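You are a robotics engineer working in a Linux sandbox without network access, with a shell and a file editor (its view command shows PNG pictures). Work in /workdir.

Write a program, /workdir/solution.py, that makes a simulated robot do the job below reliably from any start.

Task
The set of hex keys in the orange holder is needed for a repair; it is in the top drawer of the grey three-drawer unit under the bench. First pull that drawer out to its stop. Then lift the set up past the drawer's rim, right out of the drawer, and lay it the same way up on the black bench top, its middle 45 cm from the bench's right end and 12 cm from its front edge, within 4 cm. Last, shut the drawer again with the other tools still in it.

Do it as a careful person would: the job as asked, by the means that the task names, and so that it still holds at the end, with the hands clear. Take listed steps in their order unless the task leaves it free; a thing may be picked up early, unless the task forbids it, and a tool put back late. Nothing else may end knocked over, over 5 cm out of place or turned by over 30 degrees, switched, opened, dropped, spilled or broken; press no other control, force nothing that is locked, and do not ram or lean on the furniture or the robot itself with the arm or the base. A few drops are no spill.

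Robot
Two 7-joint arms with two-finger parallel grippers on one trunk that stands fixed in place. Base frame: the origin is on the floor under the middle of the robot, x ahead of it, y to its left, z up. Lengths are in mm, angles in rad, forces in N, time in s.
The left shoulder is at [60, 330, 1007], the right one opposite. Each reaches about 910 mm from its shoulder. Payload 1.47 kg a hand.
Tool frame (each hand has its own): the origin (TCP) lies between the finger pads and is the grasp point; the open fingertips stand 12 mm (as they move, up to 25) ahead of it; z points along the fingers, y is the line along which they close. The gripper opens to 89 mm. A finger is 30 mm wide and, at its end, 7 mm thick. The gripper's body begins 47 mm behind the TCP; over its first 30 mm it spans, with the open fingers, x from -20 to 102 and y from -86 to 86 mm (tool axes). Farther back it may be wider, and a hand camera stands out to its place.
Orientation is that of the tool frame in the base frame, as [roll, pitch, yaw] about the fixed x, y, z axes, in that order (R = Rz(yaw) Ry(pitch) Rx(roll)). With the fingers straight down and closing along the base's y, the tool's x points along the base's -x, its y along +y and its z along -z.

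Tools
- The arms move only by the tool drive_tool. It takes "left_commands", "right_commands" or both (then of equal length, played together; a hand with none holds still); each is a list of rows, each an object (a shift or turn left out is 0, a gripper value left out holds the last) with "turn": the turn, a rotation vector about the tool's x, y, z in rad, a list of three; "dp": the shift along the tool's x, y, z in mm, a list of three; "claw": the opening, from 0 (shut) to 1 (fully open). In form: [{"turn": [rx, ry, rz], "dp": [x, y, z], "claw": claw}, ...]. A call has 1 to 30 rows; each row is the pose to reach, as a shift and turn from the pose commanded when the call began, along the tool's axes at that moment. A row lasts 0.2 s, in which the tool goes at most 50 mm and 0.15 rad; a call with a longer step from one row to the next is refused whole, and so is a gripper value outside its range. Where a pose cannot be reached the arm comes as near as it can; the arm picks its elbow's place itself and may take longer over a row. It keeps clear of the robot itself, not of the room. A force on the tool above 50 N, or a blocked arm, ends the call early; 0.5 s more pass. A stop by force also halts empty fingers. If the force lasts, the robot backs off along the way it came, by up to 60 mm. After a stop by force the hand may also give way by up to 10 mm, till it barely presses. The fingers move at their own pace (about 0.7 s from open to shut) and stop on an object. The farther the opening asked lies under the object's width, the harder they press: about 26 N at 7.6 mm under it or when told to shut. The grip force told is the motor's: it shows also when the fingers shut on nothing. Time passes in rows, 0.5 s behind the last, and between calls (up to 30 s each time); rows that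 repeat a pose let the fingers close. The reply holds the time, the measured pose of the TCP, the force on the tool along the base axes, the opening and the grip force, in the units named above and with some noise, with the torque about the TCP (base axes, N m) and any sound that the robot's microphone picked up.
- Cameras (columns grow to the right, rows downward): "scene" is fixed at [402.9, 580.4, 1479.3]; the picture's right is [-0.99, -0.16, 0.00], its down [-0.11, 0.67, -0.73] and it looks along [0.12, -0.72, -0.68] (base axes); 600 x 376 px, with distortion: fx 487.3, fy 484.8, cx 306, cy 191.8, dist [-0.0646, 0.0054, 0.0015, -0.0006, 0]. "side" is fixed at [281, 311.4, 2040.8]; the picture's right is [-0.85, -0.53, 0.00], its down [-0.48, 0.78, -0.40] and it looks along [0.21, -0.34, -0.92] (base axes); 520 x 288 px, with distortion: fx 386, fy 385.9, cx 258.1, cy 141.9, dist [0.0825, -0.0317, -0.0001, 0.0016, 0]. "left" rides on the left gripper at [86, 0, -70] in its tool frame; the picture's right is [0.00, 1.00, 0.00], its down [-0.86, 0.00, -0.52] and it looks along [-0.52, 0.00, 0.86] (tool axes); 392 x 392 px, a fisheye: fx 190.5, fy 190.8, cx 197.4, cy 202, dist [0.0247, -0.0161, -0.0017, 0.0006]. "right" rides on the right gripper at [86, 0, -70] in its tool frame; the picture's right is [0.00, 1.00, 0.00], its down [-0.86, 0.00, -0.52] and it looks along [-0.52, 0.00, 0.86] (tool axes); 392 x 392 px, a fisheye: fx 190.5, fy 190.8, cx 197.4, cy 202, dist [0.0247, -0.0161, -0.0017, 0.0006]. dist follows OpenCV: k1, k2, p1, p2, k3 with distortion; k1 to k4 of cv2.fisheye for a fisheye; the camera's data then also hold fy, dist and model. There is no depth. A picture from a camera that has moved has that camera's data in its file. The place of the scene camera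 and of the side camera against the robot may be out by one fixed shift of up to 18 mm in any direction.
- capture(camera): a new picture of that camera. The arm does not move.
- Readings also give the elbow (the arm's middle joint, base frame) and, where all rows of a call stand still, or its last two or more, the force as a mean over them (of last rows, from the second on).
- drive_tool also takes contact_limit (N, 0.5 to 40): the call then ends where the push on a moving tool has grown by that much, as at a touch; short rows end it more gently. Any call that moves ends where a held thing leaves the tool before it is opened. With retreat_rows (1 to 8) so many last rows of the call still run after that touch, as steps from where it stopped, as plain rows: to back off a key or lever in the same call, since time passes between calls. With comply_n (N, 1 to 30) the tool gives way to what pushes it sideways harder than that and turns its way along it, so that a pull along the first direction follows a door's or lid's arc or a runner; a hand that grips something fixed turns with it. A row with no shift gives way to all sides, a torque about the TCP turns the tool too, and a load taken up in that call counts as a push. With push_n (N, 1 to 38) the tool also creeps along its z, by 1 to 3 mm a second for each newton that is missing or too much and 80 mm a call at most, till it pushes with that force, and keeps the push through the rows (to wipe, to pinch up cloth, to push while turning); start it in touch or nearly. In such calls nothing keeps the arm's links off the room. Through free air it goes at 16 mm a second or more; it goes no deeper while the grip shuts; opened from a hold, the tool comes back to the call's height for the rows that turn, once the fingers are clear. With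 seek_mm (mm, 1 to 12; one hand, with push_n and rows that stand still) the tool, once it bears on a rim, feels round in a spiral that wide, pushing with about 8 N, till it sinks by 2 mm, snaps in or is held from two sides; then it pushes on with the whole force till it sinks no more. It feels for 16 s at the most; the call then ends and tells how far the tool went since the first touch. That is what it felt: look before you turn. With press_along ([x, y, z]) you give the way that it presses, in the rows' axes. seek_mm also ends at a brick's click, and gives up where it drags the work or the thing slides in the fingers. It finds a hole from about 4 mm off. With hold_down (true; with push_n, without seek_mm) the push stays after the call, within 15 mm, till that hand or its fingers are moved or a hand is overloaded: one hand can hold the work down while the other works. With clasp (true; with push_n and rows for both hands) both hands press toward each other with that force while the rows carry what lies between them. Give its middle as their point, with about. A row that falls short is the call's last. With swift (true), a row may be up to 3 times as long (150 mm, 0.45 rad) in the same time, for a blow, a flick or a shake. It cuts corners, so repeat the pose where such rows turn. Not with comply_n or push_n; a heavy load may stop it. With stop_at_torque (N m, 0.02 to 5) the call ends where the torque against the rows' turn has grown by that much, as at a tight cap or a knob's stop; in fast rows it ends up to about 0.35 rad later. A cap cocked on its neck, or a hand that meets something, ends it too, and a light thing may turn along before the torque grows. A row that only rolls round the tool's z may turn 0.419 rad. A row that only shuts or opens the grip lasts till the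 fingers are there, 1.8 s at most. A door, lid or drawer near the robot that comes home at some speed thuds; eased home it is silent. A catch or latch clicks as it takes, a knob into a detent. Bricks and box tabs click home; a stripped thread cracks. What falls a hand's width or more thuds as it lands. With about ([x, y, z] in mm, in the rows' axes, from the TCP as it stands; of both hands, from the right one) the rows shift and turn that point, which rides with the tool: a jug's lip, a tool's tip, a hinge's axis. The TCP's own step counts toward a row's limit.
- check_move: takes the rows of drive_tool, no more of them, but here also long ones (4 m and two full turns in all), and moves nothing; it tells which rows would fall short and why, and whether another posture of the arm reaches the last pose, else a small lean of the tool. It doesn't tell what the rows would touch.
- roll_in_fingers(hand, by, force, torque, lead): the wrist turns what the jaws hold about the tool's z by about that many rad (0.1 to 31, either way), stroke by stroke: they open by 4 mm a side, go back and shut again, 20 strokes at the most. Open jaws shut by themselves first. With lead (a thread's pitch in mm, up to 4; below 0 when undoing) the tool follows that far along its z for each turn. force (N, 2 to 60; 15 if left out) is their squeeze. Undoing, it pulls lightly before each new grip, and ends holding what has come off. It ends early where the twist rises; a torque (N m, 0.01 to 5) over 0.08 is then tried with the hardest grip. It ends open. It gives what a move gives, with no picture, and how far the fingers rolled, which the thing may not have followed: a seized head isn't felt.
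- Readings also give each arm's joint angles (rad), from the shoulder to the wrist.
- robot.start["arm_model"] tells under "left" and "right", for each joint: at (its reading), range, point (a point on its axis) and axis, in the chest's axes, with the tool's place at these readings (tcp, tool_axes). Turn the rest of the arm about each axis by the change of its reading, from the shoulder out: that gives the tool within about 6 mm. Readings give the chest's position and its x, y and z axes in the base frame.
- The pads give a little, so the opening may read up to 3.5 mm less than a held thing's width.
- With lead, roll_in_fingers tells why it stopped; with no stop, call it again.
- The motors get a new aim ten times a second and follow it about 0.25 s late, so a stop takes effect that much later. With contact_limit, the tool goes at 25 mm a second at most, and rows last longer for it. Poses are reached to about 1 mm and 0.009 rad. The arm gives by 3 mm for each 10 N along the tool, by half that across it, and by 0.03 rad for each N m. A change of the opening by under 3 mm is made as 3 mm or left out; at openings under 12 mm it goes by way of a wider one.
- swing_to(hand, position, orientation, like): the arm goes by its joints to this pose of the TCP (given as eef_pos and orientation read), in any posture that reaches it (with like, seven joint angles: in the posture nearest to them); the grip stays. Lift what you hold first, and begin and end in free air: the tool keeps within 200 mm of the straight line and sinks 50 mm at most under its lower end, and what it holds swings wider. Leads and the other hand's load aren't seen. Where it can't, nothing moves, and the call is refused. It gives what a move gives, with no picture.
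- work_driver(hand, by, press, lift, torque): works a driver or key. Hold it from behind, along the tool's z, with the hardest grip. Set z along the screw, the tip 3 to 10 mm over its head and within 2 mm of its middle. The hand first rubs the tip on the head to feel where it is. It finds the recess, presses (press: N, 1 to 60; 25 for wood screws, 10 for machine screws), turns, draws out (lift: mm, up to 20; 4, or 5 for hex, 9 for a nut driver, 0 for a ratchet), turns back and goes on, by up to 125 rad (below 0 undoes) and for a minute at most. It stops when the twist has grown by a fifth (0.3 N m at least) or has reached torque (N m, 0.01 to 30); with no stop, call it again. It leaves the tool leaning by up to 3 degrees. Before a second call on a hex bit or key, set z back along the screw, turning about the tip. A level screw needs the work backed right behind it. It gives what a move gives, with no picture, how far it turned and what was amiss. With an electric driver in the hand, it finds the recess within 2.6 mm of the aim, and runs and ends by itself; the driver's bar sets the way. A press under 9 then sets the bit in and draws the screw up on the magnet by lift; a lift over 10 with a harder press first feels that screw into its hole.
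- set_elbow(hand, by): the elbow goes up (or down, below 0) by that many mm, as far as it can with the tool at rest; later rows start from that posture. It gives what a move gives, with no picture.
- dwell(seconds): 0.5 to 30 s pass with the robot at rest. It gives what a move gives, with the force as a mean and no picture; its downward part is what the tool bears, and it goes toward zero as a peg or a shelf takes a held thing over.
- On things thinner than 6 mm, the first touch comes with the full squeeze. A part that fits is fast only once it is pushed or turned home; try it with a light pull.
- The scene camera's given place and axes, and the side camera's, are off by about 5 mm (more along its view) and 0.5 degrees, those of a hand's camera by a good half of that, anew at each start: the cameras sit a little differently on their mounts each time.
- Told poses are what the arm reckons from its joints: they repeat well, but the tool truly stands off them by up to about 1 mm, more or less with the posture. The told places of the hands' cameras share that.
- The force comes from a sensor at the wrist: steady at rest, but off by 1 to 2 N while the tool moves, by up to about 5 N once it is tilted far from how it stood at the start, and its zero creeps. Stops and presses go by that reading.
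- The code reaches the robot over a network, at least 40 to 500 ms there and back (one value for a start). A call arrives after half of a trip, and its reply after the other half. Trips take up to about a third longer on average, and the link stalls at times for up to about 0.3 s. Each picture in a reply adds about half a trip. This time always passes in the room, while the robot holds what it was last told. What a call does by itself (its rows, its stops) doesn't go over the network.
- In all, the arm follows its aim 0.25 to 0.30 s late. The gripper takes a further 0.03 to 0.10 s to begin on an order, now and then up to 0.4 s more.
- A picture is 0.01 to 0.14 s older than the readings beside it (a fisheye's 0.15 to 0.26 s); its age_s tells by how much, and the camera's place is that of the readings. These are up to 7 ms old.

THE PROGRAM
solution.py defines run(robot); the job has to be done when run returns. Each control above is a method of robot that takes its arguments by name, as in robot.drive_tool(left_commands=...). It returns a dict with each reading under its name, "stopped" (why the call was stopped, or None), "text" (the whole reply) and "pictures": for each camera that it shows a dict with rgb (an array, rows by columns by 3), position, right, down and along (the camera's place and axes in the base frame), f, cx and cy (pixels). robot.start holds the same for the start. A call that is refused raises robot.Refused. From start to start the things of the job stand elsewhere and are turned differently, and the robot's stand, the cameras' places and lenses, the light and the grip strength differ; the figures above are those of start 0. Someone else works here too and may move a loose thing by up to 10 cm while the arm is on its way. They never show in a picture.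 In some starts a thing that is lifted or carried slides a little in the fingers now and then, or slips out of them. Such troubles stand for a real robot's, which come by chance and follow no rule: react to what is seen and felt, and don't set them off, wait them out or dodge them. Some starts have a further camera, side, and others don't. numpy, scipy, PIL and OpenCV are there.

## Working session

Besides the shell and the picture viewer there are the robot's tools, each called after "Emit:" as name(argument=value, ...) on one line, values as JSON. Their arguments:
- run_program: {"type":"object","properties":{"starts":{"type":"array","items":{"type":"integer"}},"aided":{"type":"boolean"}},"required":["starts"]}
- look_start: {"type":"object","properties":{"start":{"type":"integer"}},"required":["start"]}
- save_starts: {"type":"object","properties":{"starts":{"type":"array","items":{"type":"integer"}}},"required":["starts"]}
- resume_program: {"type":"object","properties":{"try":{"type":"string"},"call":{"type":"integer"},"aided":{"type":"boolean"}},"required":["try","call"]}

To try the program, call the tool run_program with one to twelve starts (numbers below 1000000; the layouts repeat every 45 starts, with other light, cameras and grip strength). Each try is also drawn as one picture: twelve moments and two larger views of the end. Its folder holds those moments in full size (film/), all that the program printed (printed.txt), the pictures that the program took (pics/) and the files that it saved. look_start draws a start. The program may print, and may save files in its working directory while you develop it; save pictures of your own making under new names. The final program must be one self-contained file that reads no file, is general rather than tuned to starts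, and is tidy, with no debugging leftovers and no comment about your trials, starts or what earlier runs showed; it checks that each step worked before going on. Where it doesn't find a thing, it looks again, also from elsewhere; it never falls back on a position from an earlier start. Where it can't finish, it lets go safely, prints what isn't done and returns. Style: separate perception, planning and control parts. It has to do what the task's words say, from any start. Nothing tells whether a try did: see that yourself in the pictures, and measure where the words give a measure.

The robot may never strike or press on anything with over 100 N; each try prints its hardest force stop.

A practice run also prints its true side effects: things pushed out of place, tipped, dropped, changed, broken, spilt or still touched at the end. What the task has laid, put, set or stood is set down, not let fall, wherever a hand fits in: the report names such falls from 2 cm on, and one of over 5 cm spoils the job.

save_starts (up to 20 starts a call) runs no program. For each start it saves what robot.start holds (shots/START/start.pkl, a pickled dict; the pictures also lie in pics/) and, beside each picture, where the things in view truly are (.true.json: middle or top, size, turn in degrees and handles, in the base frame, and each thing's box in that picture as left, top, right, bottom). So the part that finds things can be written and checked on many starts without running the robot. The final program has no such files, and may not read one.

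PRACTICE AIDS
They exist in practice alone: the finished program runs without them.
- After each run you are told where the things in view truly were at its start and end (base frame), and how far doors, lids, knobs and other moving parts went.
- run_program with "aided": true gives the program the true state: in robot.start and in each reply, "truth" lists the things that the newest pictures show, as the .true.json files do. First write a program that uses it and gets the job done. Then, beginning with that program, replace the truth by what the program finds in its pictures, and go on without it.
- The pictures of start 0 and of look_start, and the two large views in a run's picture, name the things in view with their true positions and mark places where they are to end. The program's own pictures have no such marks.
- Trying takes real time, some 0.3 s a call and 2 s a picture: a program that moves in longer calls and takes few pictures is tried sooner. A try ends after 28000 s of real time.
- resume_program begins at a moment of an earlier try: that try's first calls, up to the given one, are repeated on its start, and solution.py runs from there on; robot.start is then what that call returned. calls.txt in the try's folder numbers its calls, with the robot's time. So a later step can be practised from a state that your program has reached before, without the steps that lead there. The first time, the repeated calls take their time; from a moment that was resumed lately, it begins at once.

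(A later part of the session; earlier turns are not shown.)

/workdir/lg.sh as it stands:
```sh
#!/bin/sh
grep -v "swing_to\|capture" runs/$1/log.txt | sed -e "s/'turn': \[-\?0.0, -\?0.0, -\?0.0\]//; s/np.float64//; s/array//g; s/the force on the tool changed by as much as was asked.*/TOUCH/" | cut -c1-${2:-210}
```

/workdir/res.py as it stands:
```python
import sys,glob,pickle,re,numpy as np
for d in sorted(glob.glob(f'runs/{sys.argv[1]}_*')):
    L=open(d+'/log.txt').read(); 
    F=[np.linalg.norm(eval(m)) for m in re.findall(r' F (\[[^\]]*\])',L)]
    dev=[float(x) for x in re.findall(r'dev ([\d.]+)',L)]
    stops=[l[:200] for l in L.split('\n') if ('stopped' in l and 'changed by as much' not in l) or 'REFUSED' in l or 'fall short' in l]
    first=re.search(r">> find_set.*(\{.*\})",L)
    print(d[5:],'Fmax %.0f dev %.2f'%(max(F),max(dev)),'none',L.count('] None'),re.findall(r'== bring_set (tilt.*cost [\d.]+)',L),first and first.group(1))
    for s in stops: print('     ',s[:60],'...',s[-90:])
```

```bash
cd /workdir && ls && python res.py 016 && ./lg.sh 016_start23 | head -120
```

```text
__pycache__
build.sh
dev.py
dv.py
ed.py
grid.py
kin.py
lg.sh
list.py
log.txt
mont.py
parts
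pics
res.py
runs
shots
solution.py
start0
t1.py
t10.py
t11.py
t12.py
t13.py
t14.py
t15.py
t16.py
t17.py
t18.py
t19.py
t2.py
t20.py
t21.py
t22.py
t3.py
t4.py
t5.py
t6.py
t7.py
t8.py
t9.py
tmp
016_start1 Fmax 8 dev 0.14 none 1 ['tilt 0 along 0 swivel 27 cost 3.9', 'tilt 35 along 0 swivel -70 cost 1.0', 'tilt 45 along 0 swivel -0 cost 1.2'] {'centre': [435.0, -54.0, 551.0], 'yaw': -87.0, 'tilt': 0}
      36 52.3 drive_tool right 30 {'dp': [-0.47, -86.71, -117.88], ... .7] F [-0.1, 0.2, 0.2] T [0.0, 0.02, -0.02] o 0.0 23.2 stopped in row 4 (right hand): the 
016_start15 Fmax 14 dev 0.17 none 3 ['tilt 0 along 0 swivel 20 cost 1.6', 'tilt 20 along 0 swivel -15 cost 0.5', 'tilt 20 along 0 swivel -24 cost 0.6'] {'centre': [377.0, 98.0, 551.0], 'yaw': -154.0, 'tilt': 0}
      40 60.6 drive_tool right 30 {'dp': [-0.57, 89.24, -120.56],  ... 6] F [1.2, 3.1, -0.7] T [-0.34, 0.07, -0.38] o 0.0 23.7 stopped in row 4 (right hand): the
016_start23 Fmax 12 dev 0.14 none 1 ['tilt 0 along 0 swivel -57 cost 9.5', 'tilt 35 along -22 swivel 125 cost 4.0'] {'centre': [484.0, 36.0, 551.0], 'yaw': 87.0, 'tilt': 0}
016_start8 Fmax 8 dev 0.21 none 1 ['tilt 0 along 0 swivel -64 cost 2.8', 'tilt 20 along 0 swivel -60 cost 0.7', 'tilt 20 along 0 swivel -26 cost 0.6'] {'centre': [397.0, 353.0, 551.0], 'yaw': 19.0, 'tilt': 0}
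      40 61.9 drive_tool left 30 {'dp': [0.19, 88.4, -121.19], 'tu ...  [-0.2, 0.2, 0.6] T [-0.07, 0.04, -0.01] o 0.0 18.6 stopped in row 3 (left hand): the held
      99 200.7 drive_tool left 4 {'dp': [0.08, 0.03, -0.25], 'turn ... -0.3, 0.1, -0.3] T [0.0, -0.02, 0.01] o 7.9 3.1 stopped in row 4 (left hand): the held thi
  >> spot_drawer_unit [0, 1] None
  >> spot_drawer_unit [2, 3] Drawer(handle=([790., -25., 570.]), yaw=(-0.05235987755982989), out=0.0)
== survey_bench out None
  >> measure_bench [4, 5] Bench(corner=([ 770.8, -398.3,  796. ]), yaw=(0.0018883308762788304))
  >> find_handle [6, 7] [791.3 -18.2 568.4]
== go_to_drawer out 0.0
29 45.8 drive_tool right 1 {'claw': 0.38}  p [707.5, -56.6, 621.7] F [-1.6, 2.4, 3.4] T [-0.42, 0.23, -0.36] o 33.5 0.0  
33 check_move right every row is in reach
34 54.0 drive_tool right 2 {'dp': [-0.35, -0.18, 45.12], } 6 p [770.7, -17.8, 596.6] F [-4.9, 2.6, 4.1] T [-0.19, 0.36, -0.39] o 34.0 0.0 stopped in row 2 (right hand): TOUCH
35 55.0 drive_tool right 1 {'dp': [0.01, 0.02, -3.0], }  p [769.0, -19.0, 597.6] F [-2.8, 2.4, 3.9] T [-0.16, 0.36, -0.33] o 33.5 0.1  
36 56.9 drive_tool right 2 {'dp': [-0.2, -0.01, -45.0], }  p [727.8, -17.6, 616.6] F [-2.6, 2.2, 3.9] T [-0.14, 0.37, -0.3] o 33.5 0.1  
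== look_at_drawer out 0.0
42 66.4 drive_tool right 1 {'claw': 1.0}  p [711.4, -51.3, 655.2] F [-1.6, 2.6, 3.6] T [-0.44, 0.26, -0.38] o 88.4 0.0  
  >> find_handle [8, 9] [791.6 -18.  568.6]
== go_to_drawer out -8.3
48 74.2 drive_tool right 1 {'claw': 0.38}  p [700.8, -49.4, 641.6] F [-1.3, 2.4, 3.5] T [-0.43, 0.28, -0.32] o 34.4 0.1  
53 check_move right every row is in reach
54 85.2 drive_tool right 2 {'dp': [0.13, -0.49, 44.99], } 6 p [786.0, -48.2, 571.5] F [-2.7, 2.6, 3.6] T [-0.16, 0.33, -0.34] o 34.4 0.0  
55 87.6 drive_tool right 5 {'claw': 0.0}  p [786.3, -48.0, 572.2] F [-4.2, 1.5, 6.2] T [-0.1, 0.42, -0.32] o 11.6 27.4  
56 94.4 drive_tool right 30 {'dp': [-0.28, 62.86, -134.84], } 20 p [639.6, -48.2, 572.3] F [1.0, 3.2, 3.4] T [-0.11, 0.31, -0.26] o 11.6 28.1  
57 97.5 drive_tool right 12 {'dp': [-0.11, 25.14, -53.94], } 20 p [580.3, -48.5, 572.3] F [1.3, 3.4, 3.9] T [-0.16, 0.24, -0.25] o 11.6 28.2  
58 98.7 drive_tool right 1 {'claw': 0.38}  p [577.7, -48.5, 572.1] F [-2.6, 2.4, 3.7] T [-0.15, 0.34, -0.32] o 34.4 0.0  
59 99.9 drive_tool right 2 {'dp': [-0.0, 0.26, -45.0], }  p [537.6, -49.2, 591.0] F [-2.3, 2.2, 3.3] T [-0.14, 0.3, -0.3] o 34.4 0.0  
== go_to_drawer out 197.7
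66 111.4 drive_tool right 1 {'claw': 0.45}  p [634.1, -83.2, 686.0] F [0.1, 0.6, 0.1] T [-0.09, 0.02, 0.0] o 40.4 0.1  
67 check_move right every row is in reach
68 114.3 drive_tool right 2 {'dp': [-0.09, -0.3, 45.42], } 6 p [633.2, -83.1, 640.3] F [-0.1, 0.4, 0.0] T [-0.06, -0.02, 0.0] o 40.4 0.0  
69 117.0 drive_tool right 5 {'claw': 0.0}  p [632.9, -83.4, 639.9] F [-1.3, -0.9, 1.5] T [0.01, 0.15, 0.11] o 18.0 27.9  
70 123.8 drive_tool right 30 {'dp': [0.19, -148.19, 0.24], } 20 p [487.5, -83.8, 640.0] F [3.2, 1.2, 0.0] T [0.05, -0.19, 0.03] o 18.0 28.6  
71 127.6 drive_tool right 15 {'dp': [0.1, -74.09, 0.12], } 20 p [414.5, -84.0, 639.8] F [4.4, 1.2, 0.0] T [0.01, -0.32, -0.1] o 18.0 27.6  
72 133.2 drive_tool right 30 {'dp': [0.08, -59.04, -0.33], } 20 p [382.9, -83.9, 639.5] F [0.4, 0.8, 0.2] T [0.04, -0.08, 0.02] o 18.0 27.8 stopped in row 25 (right hand): TOUCH
73 134.4 drive_tool right 1 {'claw': 0.45}  p [382.6, -83.1, 639.6] F [0.1, 0.2, 0.2] T [-0.02, 0.02, 0.0] o 40.0 0.1  
74 135.7 drive_tool right 2 {'dp': [0.0, 0.25, -45.0], }  p [382.2, -83.2, 684.6] F [0.2, 0.1, -0.4] T [-0.03, 0.02, 0.0] o 40.0 0.0  
== locate_set out 447.7
77 139.8 drive_tool right 1 {'claw': 1.0}  p [538.7, -49.5, 736.0] F [0.1, 1.1, 1.2] T [-0.22, 0.05, -0.02] o 88.8 0.0  
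  >> find_set [10] KeySet(foot=([483.7,  36.3, 535.6]), yaw=(1.5170747351604266), keys_up=np.True_) {'centre': [484.0, 36.0, 551.0], 'yaw': 87.0, 'tilt': 0}
== regrips out 447.7
80 164.4 drive_tool right 1 {'claw': 0.61}  p [538.7, -49.5, 736.0] F [0.1, 1.2, 1.3] T [-0.23, 0.06, -0.02] o 54.0 0.0  
82 check_move right every row is in reach
== take_set tilt 0 along 0 swivel -57 cost 9.5 site [495.5  36.4 535.6] out 447.7
  >> find_set [11] KeySet(foot=([484.5,  34.8, 535.6]), yaw=(1.5252310303626644), keys_up=np.True_) {'centre': [484.0, 36.0, 551.0], 'yaw': 87.0, 'tilt': 0}
85 169.1 drive_tool right 1 {'dp': [-1.17, 1.23, -0.04], 'turn': [0.0, -0.0, -0.01]}  p [484.6, 35.5, 635.9] F [-0.2, 0.5, 0.1] T [-0.07, -0.02, 0.01] o 54.0 0.1  
86 172.7 drive_tool right 3 {'dp': [-0.6, 0.29, 70.06], 'turn': [-0.01, 0.0, -0.0]} 5 p [484.8, 33.7, 565.5] F [0.0, 0.3, -0.1] T [-0.05, 0.0, 0.0] o 54.0 0.1  
  >> find_set [12] KeySet(foot=([484.7,  34.9, 535.6]), yaw=(1.5291031381753926), keys_up=np.True_) {'centre': [484.0, 36.0, 551.0], 'yaw': 87.0, 'tilt': 0}
89 176.4 drive_tool right 5 {'claw': 0.0}  p [484.5, 34.0, 565.7] F [-0.2, 0.0, 0.5] T [-0.12, 0.02, 0.0] o 36.0 28.1  
== bring_set tilt 0 along 0 swivel -57 cost 9.5 site [495.5  36.4 535.6] out 447.7
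90 177.9 drive_tool right 3 {'dp': [0.86, 0.01, -50.14], }  p [484.8, 35.0, 616.0] F [0.4, -0.1, -2.2] T [0.01, 0.06, 0.0] o 36.0 27.7  
91 179.3 drive_tool right 3 {'dp': [1.0, 6.25, 0.17], 'turn': [0.0, -0.0, 0.3]}  p [491.6, 35.8, 615.1] F [0.3, 0.1, -1.7] T [-0.03, 0.03, 0.0] o 36.0 28.0  
92 181.1 drive_tool right 5 {'dp': [1.84, 3.48, -0.76], 'turn': [-0.0, 0.0, 0.5]}  p [495.4, 36.2, 616.7] F [-0.2, 0.1, -2.2] T [-0.02, -0.02, 0.01] o 36.0 27.8  
93 182.5 drive_tool right 3 {'dp': [0.18, -0.05, 14.86], 'turn': [0.0, -0.0, 0.2]}  p [495.4, 36.6, 601.7] F [0.2, -0.1, -2.1] T [0.01, 0.02, 0.0] o 36.0 28.0  
94 184.1 drive_tool right 1 {'dp': [-0.04, 0.23, 21.86], } 4 p [495.2, 36.6, 579.6] F [0.0, 0.1, -1.9] T [-0.01, 0.01, 0.01] o 36.0 27.4  
95 187.4 drive_tool right 22 {'dp': [0.14, 0.31, 33.76], } 4 p [496.1, 36.4, 565.7] F [-0.2, 0.0, -1.1] T [-0.02, -0.05, -0.01] o 36.0 28.6 stopped in row 12 (right hand): TOUCH
96 188.7 drive_tool right 1 {'claw': 0.61}  p [495.0, 36.2, 565.9] F [0.0, 0.0, -0.1] T [0.0, 0.0, 0.01] o 54.5 0.0  
97 190.1 drive_tool right 3 {'dp': [0.14, 0.11, -70.0], }  p [495.4, 35.2, 634.8] F [-0.1, 0.5, 0.0] T [-0.09, -0.01, 0.0] o 54.5 0.1  
  >> find_set [13] KeySet(foot=([499. ,  37.2, 535.6]), yaw=(0.5035968088562337), keys_up=np.True_) {'centre': [499.0, 37.0, 551.0], 'yaw': 29.0, 'tilt': 0}
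105 208.5 drive_tool left 1 {'claw': 0.61}  p [260.1, 559.7, 1119.7] F [0.4, -0.2, -0.2] T [0.02, 0.06, -0.01] o 54.0 0.0  
109 check_move left every row is in reach
== take_set tilt 35 along 0 swivel 126 cost 1.3 site [854.9 101.9 796. ] out 447.7
  >> find_set [14] KeySet(foot=([498.4,  35.2, 535.6]), yaw=(0.5153081357969911), keys_up=np.True_) {'centre': [499.0, 37.0, 551.0], 'yaw': 29.0, 'tilt': 0}
112 218.2 drive_tool left 1 {'dp': [0.93, -2.17, 1.19], 'turn': [0.01, 0.0, -0.01]}  p [505.2, 38.7, 639.1] F [0.2, 0.2, 0.0] T [-0.01, 0.04, -0.01] o 54.0 0.1  
113 221.8 drive_tool left 3 {'dp': [-39.75, 0.31, 56.45], 'turn': [-0.0, -0.01, 0.0]} 5 p [505.1, 39.0, 570.8] F [0.1, 0.2, 0.2] T [-0.03, 0.0, 0.0] o 54.0 0.1  
  >> find_set [15] KeySet(foot=([514.2, -39.2, 535.6]), yaw=(0.5160694237074704), keys_up=np.True_) {'centre': [515.0, -37.0, 551.0], 'yaw': 29.0, 'tilt': 0}
116 225.0 drive_tool left 3 {'dp': [39.6, -0.2, -56.82], }  p [505.4, 38.6, 640.2] F [0.1, 0.0, 0.2] T [-0.02, 0.0, -0.02] o 54.0 0.1  
  >> find_set [16] KeySet(foot=([514.2, -39.3, 535.6]), yaw=(0.5175171318406884), keys_up=np.True_) {'centre': [515.0, -37.0, 551.0], 'yaw': 29.0, 'tilt': 0}
120 check_move left every row is in reach
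== take_set tilt 35 along -22 swivel 125 cost 4.0 site [878.   51.3 796. ] out 447.7
  >> find_set [17] KeySet(foot=([513.7, -38.5, 535.6]), yaw=(0.5030694356496981), keys_up=np.True_) {'centre': [515.0, -37.0, 551.0], 'yaw': 29.0, 'tilt': 0}
123 234.6 drive_tool left 1 {'dp': [0.35, 0.1, 0.79], 'turn': [-0.01, -0.0, 0.01]}  p [538.7, -24.4, 639.2] F [0.2, 0.0, 0.0] T [0.0, 0.02, -0.02] o 54.0 0.0  
124 238.1 drive_tool left 3 {'dp': [-40.35, -0.38, 56.15], } 5 p [540.4, -24.3, 571.2] F [0.1, 0.1, 0.6] T [-0.02, -0.02, 0.0] o 54.0 0.0  
  >> find_set [18] KeySet(foot=([513.9, -38.1, 535.6]), yaw=(0.5120895712818757), keys_up=np.True_) {'centre': [515.0, -37.0, 551.0], 'yaw': 29.0, 'tilt': 0}
127 241.6 drive_tool left 5 {'claw': 0.0}  p [540.4, -24.0, 571.2] F [-0.1, 0.2, 0.3] T [-0.05, -0.01, -0.01] o 36.0 28.3  
== bring_set tilt 35 along -22 swivel 125 cost 4.0 site [878.   51.3 796. ] out 447.7
128 243.9 drive_tool left 6 {'dp': [74.88, 0.14, -104.87], }  p [538.9, -25.6, 700.1] F [0.1, 0.1, -1.8] T [0.0, -0.04, 0.0] o 36.0 28.2  
129 246.1 drive_tool left 7 {'dp': [18.31, 69.66, -109.5], 'turn': [0.38, 0.0, -0.54]}  p [545.8, 58.9, 799.5] F [0.5, 0.3, -2.5] T [-0.04, 0.06, -0.03] o 36.0 27.6  
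130 249.3 drive_tool left 12 {'dp': [-4.04, -81.5, -84.5], 'turn': [0.63, 0.0, -0.9]}  p [642.4, 73.8, 866.5] F [0.5, 0.0, -3.2] T [-0.05, 0.03, -0.04] o 36.0 27.9  
131 252.0 drive_tool left 9 {'dp': [115.09, -154.55, 81.27], 'turn': [0.25, -0.0, -0.37]}  p [851.5, 64.0, 866.5] F [0.3, 0.1, -2.8] T [-0.04, 0.02, -0.03] o 36.0 27.6  
132 253.7 drive_tool left 1 {'dp': [-12.73, 0.32, 18.01], } 4 p [850.7, 63.9, 843.8] F [0.6, 0.0, -2.6] T [-0.01, 0.07, -0.04] o 36.0 28.1  
133 255.5 drive_tool left 21 {'dp': [-18.56, -0.14, 27.72], } 4 p [851.1, 63.5, 842.6] F [0.0, 0.0, -0.6] T [-0.06, -0.11, -0.05] o 36.0 27.7 stopped in row 5 (left hand): TOUCH
134 256.6 drive_tool left 1 {'claw': 0.61}  p [851.3, 63.9, 841.9] F [0.5, 0.0, -0.8] T [-0.02, 0.01, -0.03] o 54.5 0.1  
135 258.8 drive_tool left 3 {'dp': [39.99, -0.32, -57.45], }  p [851.0, 63.7, 910.5] F [0.4, -0.2, -1.0] T [-0.02, -0.02, -0.01] o 54.5 0.1  
  >> find_set [19] KeySet(foot=([881.1,  50.8, 796. ]), yaw=(2.722895531629005), keys_up=np.True_) {'centre': [877.0, 52.0, 814.0], 'yaw': 155.0, 'tilt': 0}
== go_to_drawer out 447.7
138 263.6 drive_tool left 1 {'claw': 0.45}  p [851.3, 63.8, 911.9] F [0.5, 0.0, -1.0] T [-0.04, -0.03, -0.03] o 40.4 0.0  
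142 check_move left every row is in reach
143 272.7 drive_tool left 2 {'dp': [0.26, 0.36, 45.42], } 6 p [383.0, -19.3, 639.9] F [-0.1, -0.1, -0.5] T [0.0, -0.01, -0.01] o 40.4 0.1  
144 275.5 drive_tool left 5 {'claw': 0.0}  p [383.6, -19.0, 640.3] F [1.6, -1.4, 0.0] T [0.45, -0.04, -0.01] o 18.0 27.9  
145 282.3 drive_tool left 30 {'dp': [-0.31, -148.73, -0.83], } 16 p [527.9, -19.1, 640.0] F [-3.1, -1.1, -0.1] T [0.01, 0.06, 0.17] o 18.0 28.1  
146 287.9 drive_tool left 24 {'dp': [-0.25, -118.98, -0.67], } 16 p [647.1, -19.4, 639.8] F [-4.2, -1.8, 1.5] T [0.19, 0.25, 0.09] o 18.0 27.8  
147 289.9 drive_tool left 1 {'claw': 0.45}  p [647.3, -19.3, 639.7] F [0.1, 0.0, -0.5] T [-0.01, 0.01, -0.01] o 39.6 0.1  
148 291.1 drive_tool left 2 {'dp': [0.0, 0.48, -45.0], }  p [650.9, -17.8, 686.0] F [0.5, 0.2, -0.6] T [-0.04, 0.09, -0.02] o 40.0 0.1  
== go_to_drawer out 184.2
152 300.2 drive_tool right 1 {'claw': 0.38}  p [259.5, -560.0, 1119.9] F [-0.3, 0.3, 0.2] T [-0.03, -0.05, 0.0] o 34.4 0.0  
157 check_move right every row is in reach
158 309.9 drive_tool right 2 {'dp': [0.26, -0.47, 45.7], } 6 p [594.8, -48.7, 571.6] F [-2.7, 3.0, 3.8] T [-0.17, 0.36, -0.4] o 34.4 0.1  
159 312.1 drive_tool right 5 {'claw': 0.0}  p [595.0, -48.6, 572.1] F [-2.3, 2.9, 4.9] T [-0.24, 0.33, -0.45] o 11.6 28.0  
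160 318.9 drive_tool right 30 {'dp': [-0.31, -62.78, 135.37], } 16 p [742.3, -48.6, 571.8] F [-7.6, 0.2, 8.8] T [-0.11, 0.33, -0.33] o 11.6 28.2  
161 324.6 drive_tool right 30 {'dp': [-0.12, -24.95, 53.52], } 16 p [786.5, -48.8, 571.9] F [-3.0, 1.8, 5.5] T [-0.39, 0.31, -0.73] o 11.6 28.2 stopped in row 25 (right hand): TOUCH
162 325.8 drive_tool right 1 {'claw': 0.38}  p [787.0, -48.0, 571.2] F [-2.6, 2.7, 3.9] T [-0.16, 0.38, -0.36] o 34.4 0.0  
163 327.1 drive_tool right 2 {'dp': [0.15, -0.01, -45.0], }  p [746.5, -48.9, 590.2] F [-2.5, 2.6, 3.7] T [-0.15, 0.35, -0.34] o 34.4 0.0  
== look_at_drawer out -7.3
167 334.5 drive_tool right 1 {'claw': 1.0}  p [704.1, -29.5, 621.9] F [-2.7, 3.5, 3.6] T [-0.27, 0.36, -0.54] o 88.8 0.0  
  >> find_handle [20, 21] [791.3 -18.2 569.9]
== locate_set out -8.0
  >> find_set [22] KeySet(foot=([879.2,  54.1, 796. ]), yaw=(2.7212521788659307), keys_up=np.True_) {'centre': [877.0, 52.0, 814.0], 'yaw': 155.0, 'tilt': 0}
```

```bash
cd /workdir && cat build.sh && ./build.sh final && wc solution.py && sed -n 1,420p solution.py
```

```text
#!/bin/sh
cd /workdir/parts
if [ "$1" = final ]; then cat a_head.py b_percep.py c_plan.py d_task.py e_control.py f_job.py > ../solution.py
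else cat a_head.py b_percep.py c_plan.py d_task.py e_control.py f_job.py x_log.py $1 > ../solution.py; fi
cd ..; python -m py_compile solution.py
 1507  8133 67714 solution.py
"""Fetch the hex key set from the top drawer, lay it on the bench and shut the drawer.

Parts: geometry, perception (pictures -> places), planning (places -> postures and paths),
control (paths -> robot calls) and the job itself. Lengths are in mm, in the base frame.
"""
import contextlib
import itertools
from dataclasses import dataclass, replace

import cv2
import numpy as np
from scipy import ndimage, optimize
from scipy.spatial.transform import Rotation

GOAL_FROM_END = 450.0
GOAL_FROM_FRONT = 120.0
SIDES = ("left", "right")
UP = np.array([0.0, 0.0, 1.0])


class Failure(Exception):
    """A step did not work."""


# ----------------------------------------------------------------------------------------------
# Geometry
# ----------------------------------------------------------------------------------------------

def unit(v):
    v = np.asarray(v, float)
    return v / np.linalg.norm(v, axis=-1, keepdims=True)


def heading(angle):
    """The level unit vector at this angle from the base's x."""
    return np.array([np.cos(angle), np.sin(angle), 0.0])


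def fold(angle):
    """The angle between two lines: within a quarter turn either way."""
    return (angle + np.pi / 2) % np.pi - np.pi / 2


def turn(axis, angle):
    return Rotation.from_rotvec(np.asarray(axis, float) * angle).as_matrix()


def tool_axes(z, x):
    """The tool's orientation with its fingers along z and its camera on the side of x."""
    z = unit(z)
    x = unit(x - z * (x @ z))
    return np.column_stack([x, np.cross(z, x), z])


def leaning(towards, tilt):
    """The direction that points down, raised by tilt (degrees) towards a level direction."""
    return np.sin(np.radians(tilt)) * towards - np.cos(np.radians(tilt)) * UP


def turn_between(a, b):
    """The rotation vectors (base axes) that take orientations a to orientations b."""
    m = b @ np.swapaxes(a, -1, -2)
    return Rotation.from_matrix(m.reshape(-1, 3, 3)).as_rotvec().reshape(m.shape[:-1])


def local_to_base(origin, yaw, points):
    return np.asarray(points, float) @ turn(UP, yaw).T + origin


def base_to_local(origin, yaw, points):
    return (np.asarray(points, float) - origin) @ turn(UP, yaw)


# ----------------------------------------------------------------------------------------------
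# Perception: from pictures to the places of the drawer unit, the bench and the set
# ----------------------------------------------------------------------------------------------

# The drawer unit's make, in its own axes: from the middle of the top drawer's handle, with x into
# the unit, y to the left and z up.
BAR_LENGTH, BAR_WIDTH = 168.0, 12.0
BAR_LEVELS = (0.0, -162.0, -387.0)
UNIT_FOOT = -570.0
PANEL = ((39.0, -207.0, -66.0), (57.0, 207.0, 62.0))
TRAY = ((57.0, -174.5, -45.0), (540.0, 174.5, 35.0))
TRAY_WALL = 11.0
TRAY_FLOOR = -33.0
TRAVEL = 455.0
BENCH_HEIGHT, BENCH_SLAB = 800.0, 38.0
SET_SIZE = np.array([105.0, 36.0, 28.0])
FISHEYE_FIELD = np.radians(62.0)


class View:
    """A picture with its camera."""

    def __init__(self, picture, hidden_by=()):
        """hidden_by: balls (x, y, z, radius) that block the camera's sight."""
        self.rgb = np.asarray(picture["rgb"], np.float32)
        self.grey = self.rgb.mean(-1)
        self.eye = np.array(picture["position"], float)
        axes = np.array([picture[name] for name in ("right", "down", "along")], float)
        self.axes = Rotation.from_matrix(axes).as_matrix()
        self.focal = np.array([picture["f"], picture.get("fy", picture["f"])])
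        self.centre = np.array([picture["cx"], picture["cy"]])
        self.distortion = np.array(picture["dist"], float)[:4]
        self.open = self._open_sight(hidden_by)

    def _open_sight(self, balls):
        rows, columns = np.indices(self.grey.shape)
        self.rays = self.ray(np.stack([columns, rows], -1))
        sight = self.rays @ self.axes[2] > np.cos(FISHEYE_FIELD)
        for ball in balls:
            distance = np.linalg.norm(ball[:3] - self.eye)
            if distance > 1.5 * ball[3]:
                rim = np.sqrt(distance ** 2 - (ball[3] + 2) ** 2)
                sight &= self.rays @ (ball[:3] - self.eye) < rim
        return sight

    def _bend(self, angle):
        return angle * np.polyval([*self.distortion[::-1], 1.0], angle ** 2)

    def project(self, points):
        local = (np.asarray(points, float) - self.eye) @ self.axes.T
        aside = np.maximum(np.hypot(local[..., 0], local[..., 1]), 1e-9)
        angle = np.arctan2(aside, local[..., 2])
        bent = self._bend(np.minimum(angle, 1.4)) + np.maximum(angle - 1.4, 0)
        return local[..., :2] * (bent / aside)[..., None] * self.focal + self.centre

    def ray(self, pixels):
        offset = (np.asarray(pixels, float) - self.centre) / self.focal
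        bent = np.maximum(np.linalg.norm(offset, axis=-1, keepdims=True), 1e-9)
        angle = bent
        for _ in range(6):
            angle = np.minimum(angle - (self._bend(angle) - bent), 1.4)
        return np.concatenate([offset / bent * np.sin(angle), np.cos(angle)], -1) @ self.axes

    def on_level(self, pixels, z):
        rays = self.ray(pixels)
        return self.eye + rays * (z - self.eye[2]) / rays[..., 2:]

    def sample(self, image, points):
        """An image's values where the points appear; zero outside it."""
        pixels = self.project(points)
        return ndimage.map_coordinates(np.asarray(image, np.float32),
                                       [pixels[..., 1], pixels[..., 0]], order=1)

    def sees(self, points):
        return self.sample(self.open, points) > 0.99


def level_grid(xs, ys, z=0.0):
    return np.stack(np.broadcast_arrays(xs[:, None], ys[None, :], z), -1).astype(float)


def bright_lines(view, width):
    """How far each pixel stands out above its surroundings, for things under this many pixels."""
    grey = cv2.GaussianBlur(view.grey, (0, 0), 0.8)
    disc = cv2.getStructuringElement(cv2.MORPH_ELLIPSE, (width, width))
    ground = cv2.morphologyEx(grey, cv2.MORPH_OPEN, disc)
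    return (grey - ground) / (ground + 15) * view.open


@dataclass
class Drawer:
    """The top drawer: its handle when shut, the way into the unit, and how far it is out."""
    handle: np.ndarray
    yaw: float
    out: float = 0.0

    @property
    def inward(self):
        return heading(self.yaw)

    @property
    def left(self):
        return np.cross(UP, self.inward)

    @property
    def origin(self):
        return self.handle - self.out * self.inward

    def at(self, *local):
        return local_to_base(self.origin, self.yaw, local)

    def shows(self, eye, points):
        """Whether the drawer's front and walls leave the sight from the eye to the points free."""
        eye, points = (base_to_local(self.origin, self.yaw, p) for p in (eye, points))
        _, (panel_back, _, panel_top) = PANEL
        (front, _, _), (_, side, rim) = TRAY
        at_rim, at_top = (
            points + (eye - points) * np.clip((z - points[:, 2:]) / (eye - points)[:, 2:], 0, 1)
            for z in (rim, panel_top))
        inside = (at_rim[:, 0] > front + TRAY_WALL) & (np.abs(at_rim[:, 1]) < side - TRAY_WALL)
        return inside & (at_top[:, 0] > panel_back) | (points[:, 2] > panel_top)


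@dataclass
class Bench:
    """The bench top: its front right corner, and the way from its front edge to its back."""
    corner: np.ndarray
    yaw: float

    def at(self, *local):
        return local_to_base(self.corner, self.yaw, local)

    @property
    def goal(self):
        return self.at(GOAL_FROM_FRONT, GOAL_FROM_END, 0)

    def inward_of_edge(self, point):
        return (point - self.corner) @ heading(self.yaw)

    def bears(self, keys):
        return abs(keys.foot[2] - self.corner[2]) < SET_SIZE[2]


@dataclass
class KeySet:
    """The set of hex keys: the ground under its middle, its long axis, and if its keys face up."""
    foot: np.ndarray
    yaw: float
    keys_up: bool = True

    @property
    def corners(self):
        unit_box = np.array(list(itertools.product((-0.49, 0.49), (-0.5, 0.5), (0.05, 0.95))))
        return local_to_base(self.foot, self.yaw, unit_box * SET_SIZE)

    def is_near(self, other, distance, degrees):
        return (other is not None and np.linalg.norm(other.foot - self.foot) < distance
                and abs(fold(other.yaw - self.yaw)) < np.radians(degrees))


def spot_drawer_unit(views, cell=5.0):
    """Search the robot's surroundings for bright bars above one another; None if unsure."""
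    xs, ys = np.arange(250, 1100, cell), np.arange(-900, 900, cell)
    maps = []
    for view in views:
        lines = np.minimum(bright_lines(view, 9), 1.0)
        maps.append([view.sample(lines, level_grid(xs, ys, level - UNIT_FOOT))
                     for level in BAR_LEVELS])
    offsets = level_grid(*[np.arange(-30, 31) * cell] * 2)
    scores, yaws = np.zeros((2, len(xs), len(ys)))
    for yaw in np.radians(np.arange(-90, 90, 3.0)):
        across, along, _ = np.abs(np.moveaxis(base_to_local(0, yaw, offsets), -1, 0))
        bar = (across <= BAR_WIDTH / 2) & (along <= BAR_LENGTH / 2)
        beyond = (across <= BAR_WIDTH / 2) & (np.abs(along - BAR_LENGTH / 2 - 35) <= 25)
        beside = (np.abs(across - 30) <= 15) & (along <= BAR_LENGTH / 2)
        kernel = np.float32(bar / bar.sum() - beyond / beyond.sum() - beside / beside.sum())
        score = 0.0
        for levels in maps:
            top, middle, low = (cv2.dilate(np.maximum(cv2.filter2D(level, -1, kernel), 0),
                                           np.ones((3, 3))) for level in levels)
            upper = np.sqrt(top * middle)
            score = score + upper + 0.5 * np.minimum(low, upper)
        yaws = np.where(score > scores, yaw, yaws)
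        scores = np.maximum(score, scores)
    i, j = np.unravel_index(np.argmax(scores), scores.shape)
    rival = scores[np.hypot(xs[:, None] - xs[i], ys - ys[j]) > 80].max()
    handle = np.array([xs[i], ys[j], -UNIT_FOOT])
    yaw = yaws[i, j] + (0 if heading(yaws[i, j]) @ handle > 0 else np.pi)
    return Drawer(handle, yaw) if scores[i, j] > max(0.4, 1.1 * rival) else None


def bench_over(drawer):
    """A first idea of the bench, to aim the camera: flush with the unit, its end beside it."""
    return Bench(drawer.at(-20, -400, UNIT_FOOT + BENCH_HEIGHT), drawer.yaw)


def edge_steps(view, bench, edge, shifts, width):
    """How much darker it is inside than outside of one edge of the bench top, along that edge.

    edge: 0 for the front, 1 for the right end; shifts: of the edge inwards, one row for each.
    """
    inward, along = (heading(bench.yaw + k * np.pi / 2) for k in (edge, 1 - edge))
    steps = np.linspace(15, (600, 220)[edge], 60)
    points = bench.corner + np.multiply.outer(shifts, inward)[:, None] + np.outer(steps, along)
    points[..., 2] -= BENCH_SLAB * ((view.eye - points) @ inward < 0)
    both = np.stack([points - width * inward, points + width * inward])
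    outside, inside = view.sample(view.grey, both)
    return (outside - inside) / (outside + inside + 20) * view.sees(both).all(0)


def measure_bench(views, guess):
    """Fit the bench top's front edge and right end to the views; None if they do not show it."""
    def strength(bench, edge, shifts, width, ceiling):
        steps = [edge_steps(view, bench, edge, np.array(shifts, float), width) for view in views]
        return np.mean(np.tanh(np.array(steps) / ceiling), axis=(0, 2))

    def varied(values):
        return Bench(bench.corner + values[:3], bench.yaw + values[3] / 300)

    def misfit(values, width):
        edges = sum(strength(varied(values), edge, [0], width, 0.5)[0] for edge in (0, 1))
        return (values[2] / 60) ** 2 - edges

    shifts, changes = np.arange(-150, 151, 3.0), np.radians(np.arange(-9, 9.1, 0.75))
    turned = [replace(guess, yaw=guess.yaw + change) for change in changes]
    table = np.array([strength(bench, 0, shifts, 7, 0.15) for bench in turned])
    i, j = np.unravel_index(np.argmax(table), table.shape)
    bench = replace(turned[i], corner=turned[i].at(shifts[j], 0, 0))
    bench.corner = bench.at(0, shifts[np.argmax(strength(bench, 1, shifts, 7, 0.15))], 0)
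    options = {"initial_simplex": np.vstack([np.zeros(4), 4 * np.eye(4)]), "xatol": 0.3}
    for width in (5, 2.5):
        fit = optimize.minimize(misfit, np.zeros(4), (width,), "Nelder-Mead", options=options)
        bench = varied(fit.x)
    return bench if all(strength(bench, edge, [0], 5, 0.15)[0] > 0.35 for edge in (0, 1)) else None


def sight_bar_ends(view, drawer, reach=45):
    """The ends of the handle that a view shows near their expected place, as (sign, ray)."""
    across = unit(np.cross(drawer.left, view.eye - drawer.origin))

    def offsets(margin):
        return np.meshgrid(*(np.arange(-half - margin, half + margin + 1) for half in (100, 15)))

    a, b = offsets(reach)
    points = drawer.origin + a[..., None] * drawer.left + b[..., None] * across
    seen = np.float32(view.sees(points))
    strip = np.float32(np.log(view.sample(view.grey, points) + 10)) * seen

    def mean_over(window):
        window = np.float32(window / window.sum())
        total, share = (cv2.matchTemplate(image, window, cv2.TM_CCORR) for image in (strip, seen))
        return np.where(share > 0.4, total / np.maximum(share, 0.4), np.nan)

    a, b = offsets(0)
    on_length, on_width = np.abs(a) <= (BAR_LENGTH + 4) / 2, np.abs(b) < BAR_WIDTH / 2
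    bar, ends = mean_over(on_length & on_width), mean_over(~on_length & on_width)
    sides = np.maximum(mean_over(on_length & (b > 7)), mean_over(on_length & (b < -7)))
    score = np.nan_to_num(np.minimum(bar - sides, bar - ends) + 0.5 * (2 * bar - sides - ends))
    i, j = np.unravel_index(np.argmax(score), score.shape)
    if score[i, j] < 0.2:
        return []
    middle, sights = drawer.origin + (j - reach) * drawer.left + (i - reach) * across, []
    for sign in (1, -1):
        line = middle + sign * np.outer(BAR_LENGTH / 2 + np.arange(-24, 28, 0.5), drawer.left)
        band = line + np.arange(-4, 5)[:, None, None] * across
        fall = -ndimage.gaussian_filter1d(view.sample(view.grey, band).mean(0), 3, order=1)
        k = np.argmax(fall * ndimage.minimum_filter1d(view.sees(line), 9))
        brightness = view.sample(view.grey, line[:k + 1]).mean()
        if view.sees(line[:k + 8]).all() and fall[k] > 0.02 * brightness:
            sights.append((sign, unit(line[k] - view.eye)))
    return sights


def find_handle(views, drawer):
    """The middle of the handle, from the lines of sight to its ends; None unless they agree."""
    lines = []
    for view in views:
        near_side = unit(np.cross(np.cross(drawer.left, view.eye - drawer.origin), drawer.left))
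        for sign, ray in sight_bar_ends(view, drawer):
            rim = sign * BAR_LENGTH / 2 * drawer.left + BAR_WIDTH / 2 * near_side
            lines.append((view.eye - rim, np.eye(3) - np.outer(ray, ray)))
    normal = sum((across for _, across in lines), np.zeros((3, 3)))
    if np.linalg.eigvalsh(normal)[0] < 0.1:
        return None
    handle = np.linalg.solve(normal, sum(across @ point for point, across in lines))
    miss = max(np.linalg.norm(across @ (handle - point)) for point, across in lines)
    return handle if miss < 8 else None


def orange_mask(view):
    logs = np.log(cv2.GaussianBlur(view.rgb, (0, 0), 0.7) + 12)
    logs -= np.median((logs - logs[..., 1:2])[view.open], axis=0)
    red, green, blue = np.moveaxis(logs, -1, 0)
    orange = (red - green > 0.27) & (green - blue > 0.05) & (green - blue < 2.2 * (red - green))
    return ndimage.binary_opening(orange & view.open, np.ones((2, 2)))


def fit_set(view, drawer, pixels, ground):
    """The set whose outline best wraps these orange pixels, and by how many mm it misses them."""
    level = ground + SET_SIZE[2] / 2
    points = view.on_level(pixels, level)[:, :2]
    (x, y), (a, b), angle = cv2.minAreaRect(np.float32(points))
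    yaw = np.radians(angle + (90 if b > a else 0))
    directions = np.array([heading(yaw + k * np.pi / 12)[:2] for k in range(24)]).T
    extents = (points @ directions).max(0)

    def placed(values):
        return KeySet(np.array([*values[:2], ground]), values[2] / 50)

    def in_sight(corners):
        return view.sees(corners) & drawer.shows(view.eye, corners)

    def misses(values):
        corners = placed(values).corners
        rays = corners - view.eye
        reach = (view.eye + rays * (level - view.eye[2]) / rays[:, 2:])[:, :2] @ directions
        miss = extents - reach.max(0) - values[3]
        hidden = ~in_sight(corners)[reach.argmax(0)]
        return np.append(np.where(hidden, np.maximum(miss, 0.1 * miss), miss), values[3])

    fit = optimize.least_squares(misses, [x, y, 50 * yaw, 0], loss="soft_l1", f_scale=2)
    keys = placed(fit.x)
    if in_sight(keys.corners).mean() < 0.5:
        return keys, np.inf
    return keys, np.sqrt(np.mean(fit.fun ** 2)) + abs(fit.x[3]) / 4


def find_set(view, bench, drawer):
    """The set, if the view shows it in the open drawer or on the bench top before the goal."""
    (front, right, _), (back, left, _) = TRAY
    grounds = [(bench.corner, bench.yaw, (-10, GOAL_FROM_END - 220), (270, GOAL_FROM_END + 220))]
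    if drawer.out > TRAVEL / 2:
        grounds.append((drawer.at(0, 0, TRAY_FLOOR), drawer.yaw, (front, right), (back, left)))
    orange, fits = orange_mask(view), []
    orange &= view.rays[..., 2] < -0.3
    for origin, yaw, low, high in grounds:
        pixels = np.argwhere(orange)[:, ::-1]
        if view.eye[2] < origin[2] + 60 or not len(pixels):
            continue
        places = base_to_local(origin, yaw, view.on_level(pixels, origin[2] + SET_SIZE[2] / 2))
        within = np.all((places[:, :2] >= low) & (places[:, :2] < high), axis=1)
        pixels, cells = pixels[within], np.int32((places[within, :2] - low) / 4)
        covered = np.zeros(np.subtract(high, low).astype(int) // 4 + 1, bool)
        covered[tuple(cells.T)] = True
        patches, _ = ndimage.label(ndimage.binary_dilation(covered, np.ones((9, 9))))
        groups = patches[tuple(cells.T)]
        fits += [fit_set(view, drawer, pixels[groups == group], origin[2])
```

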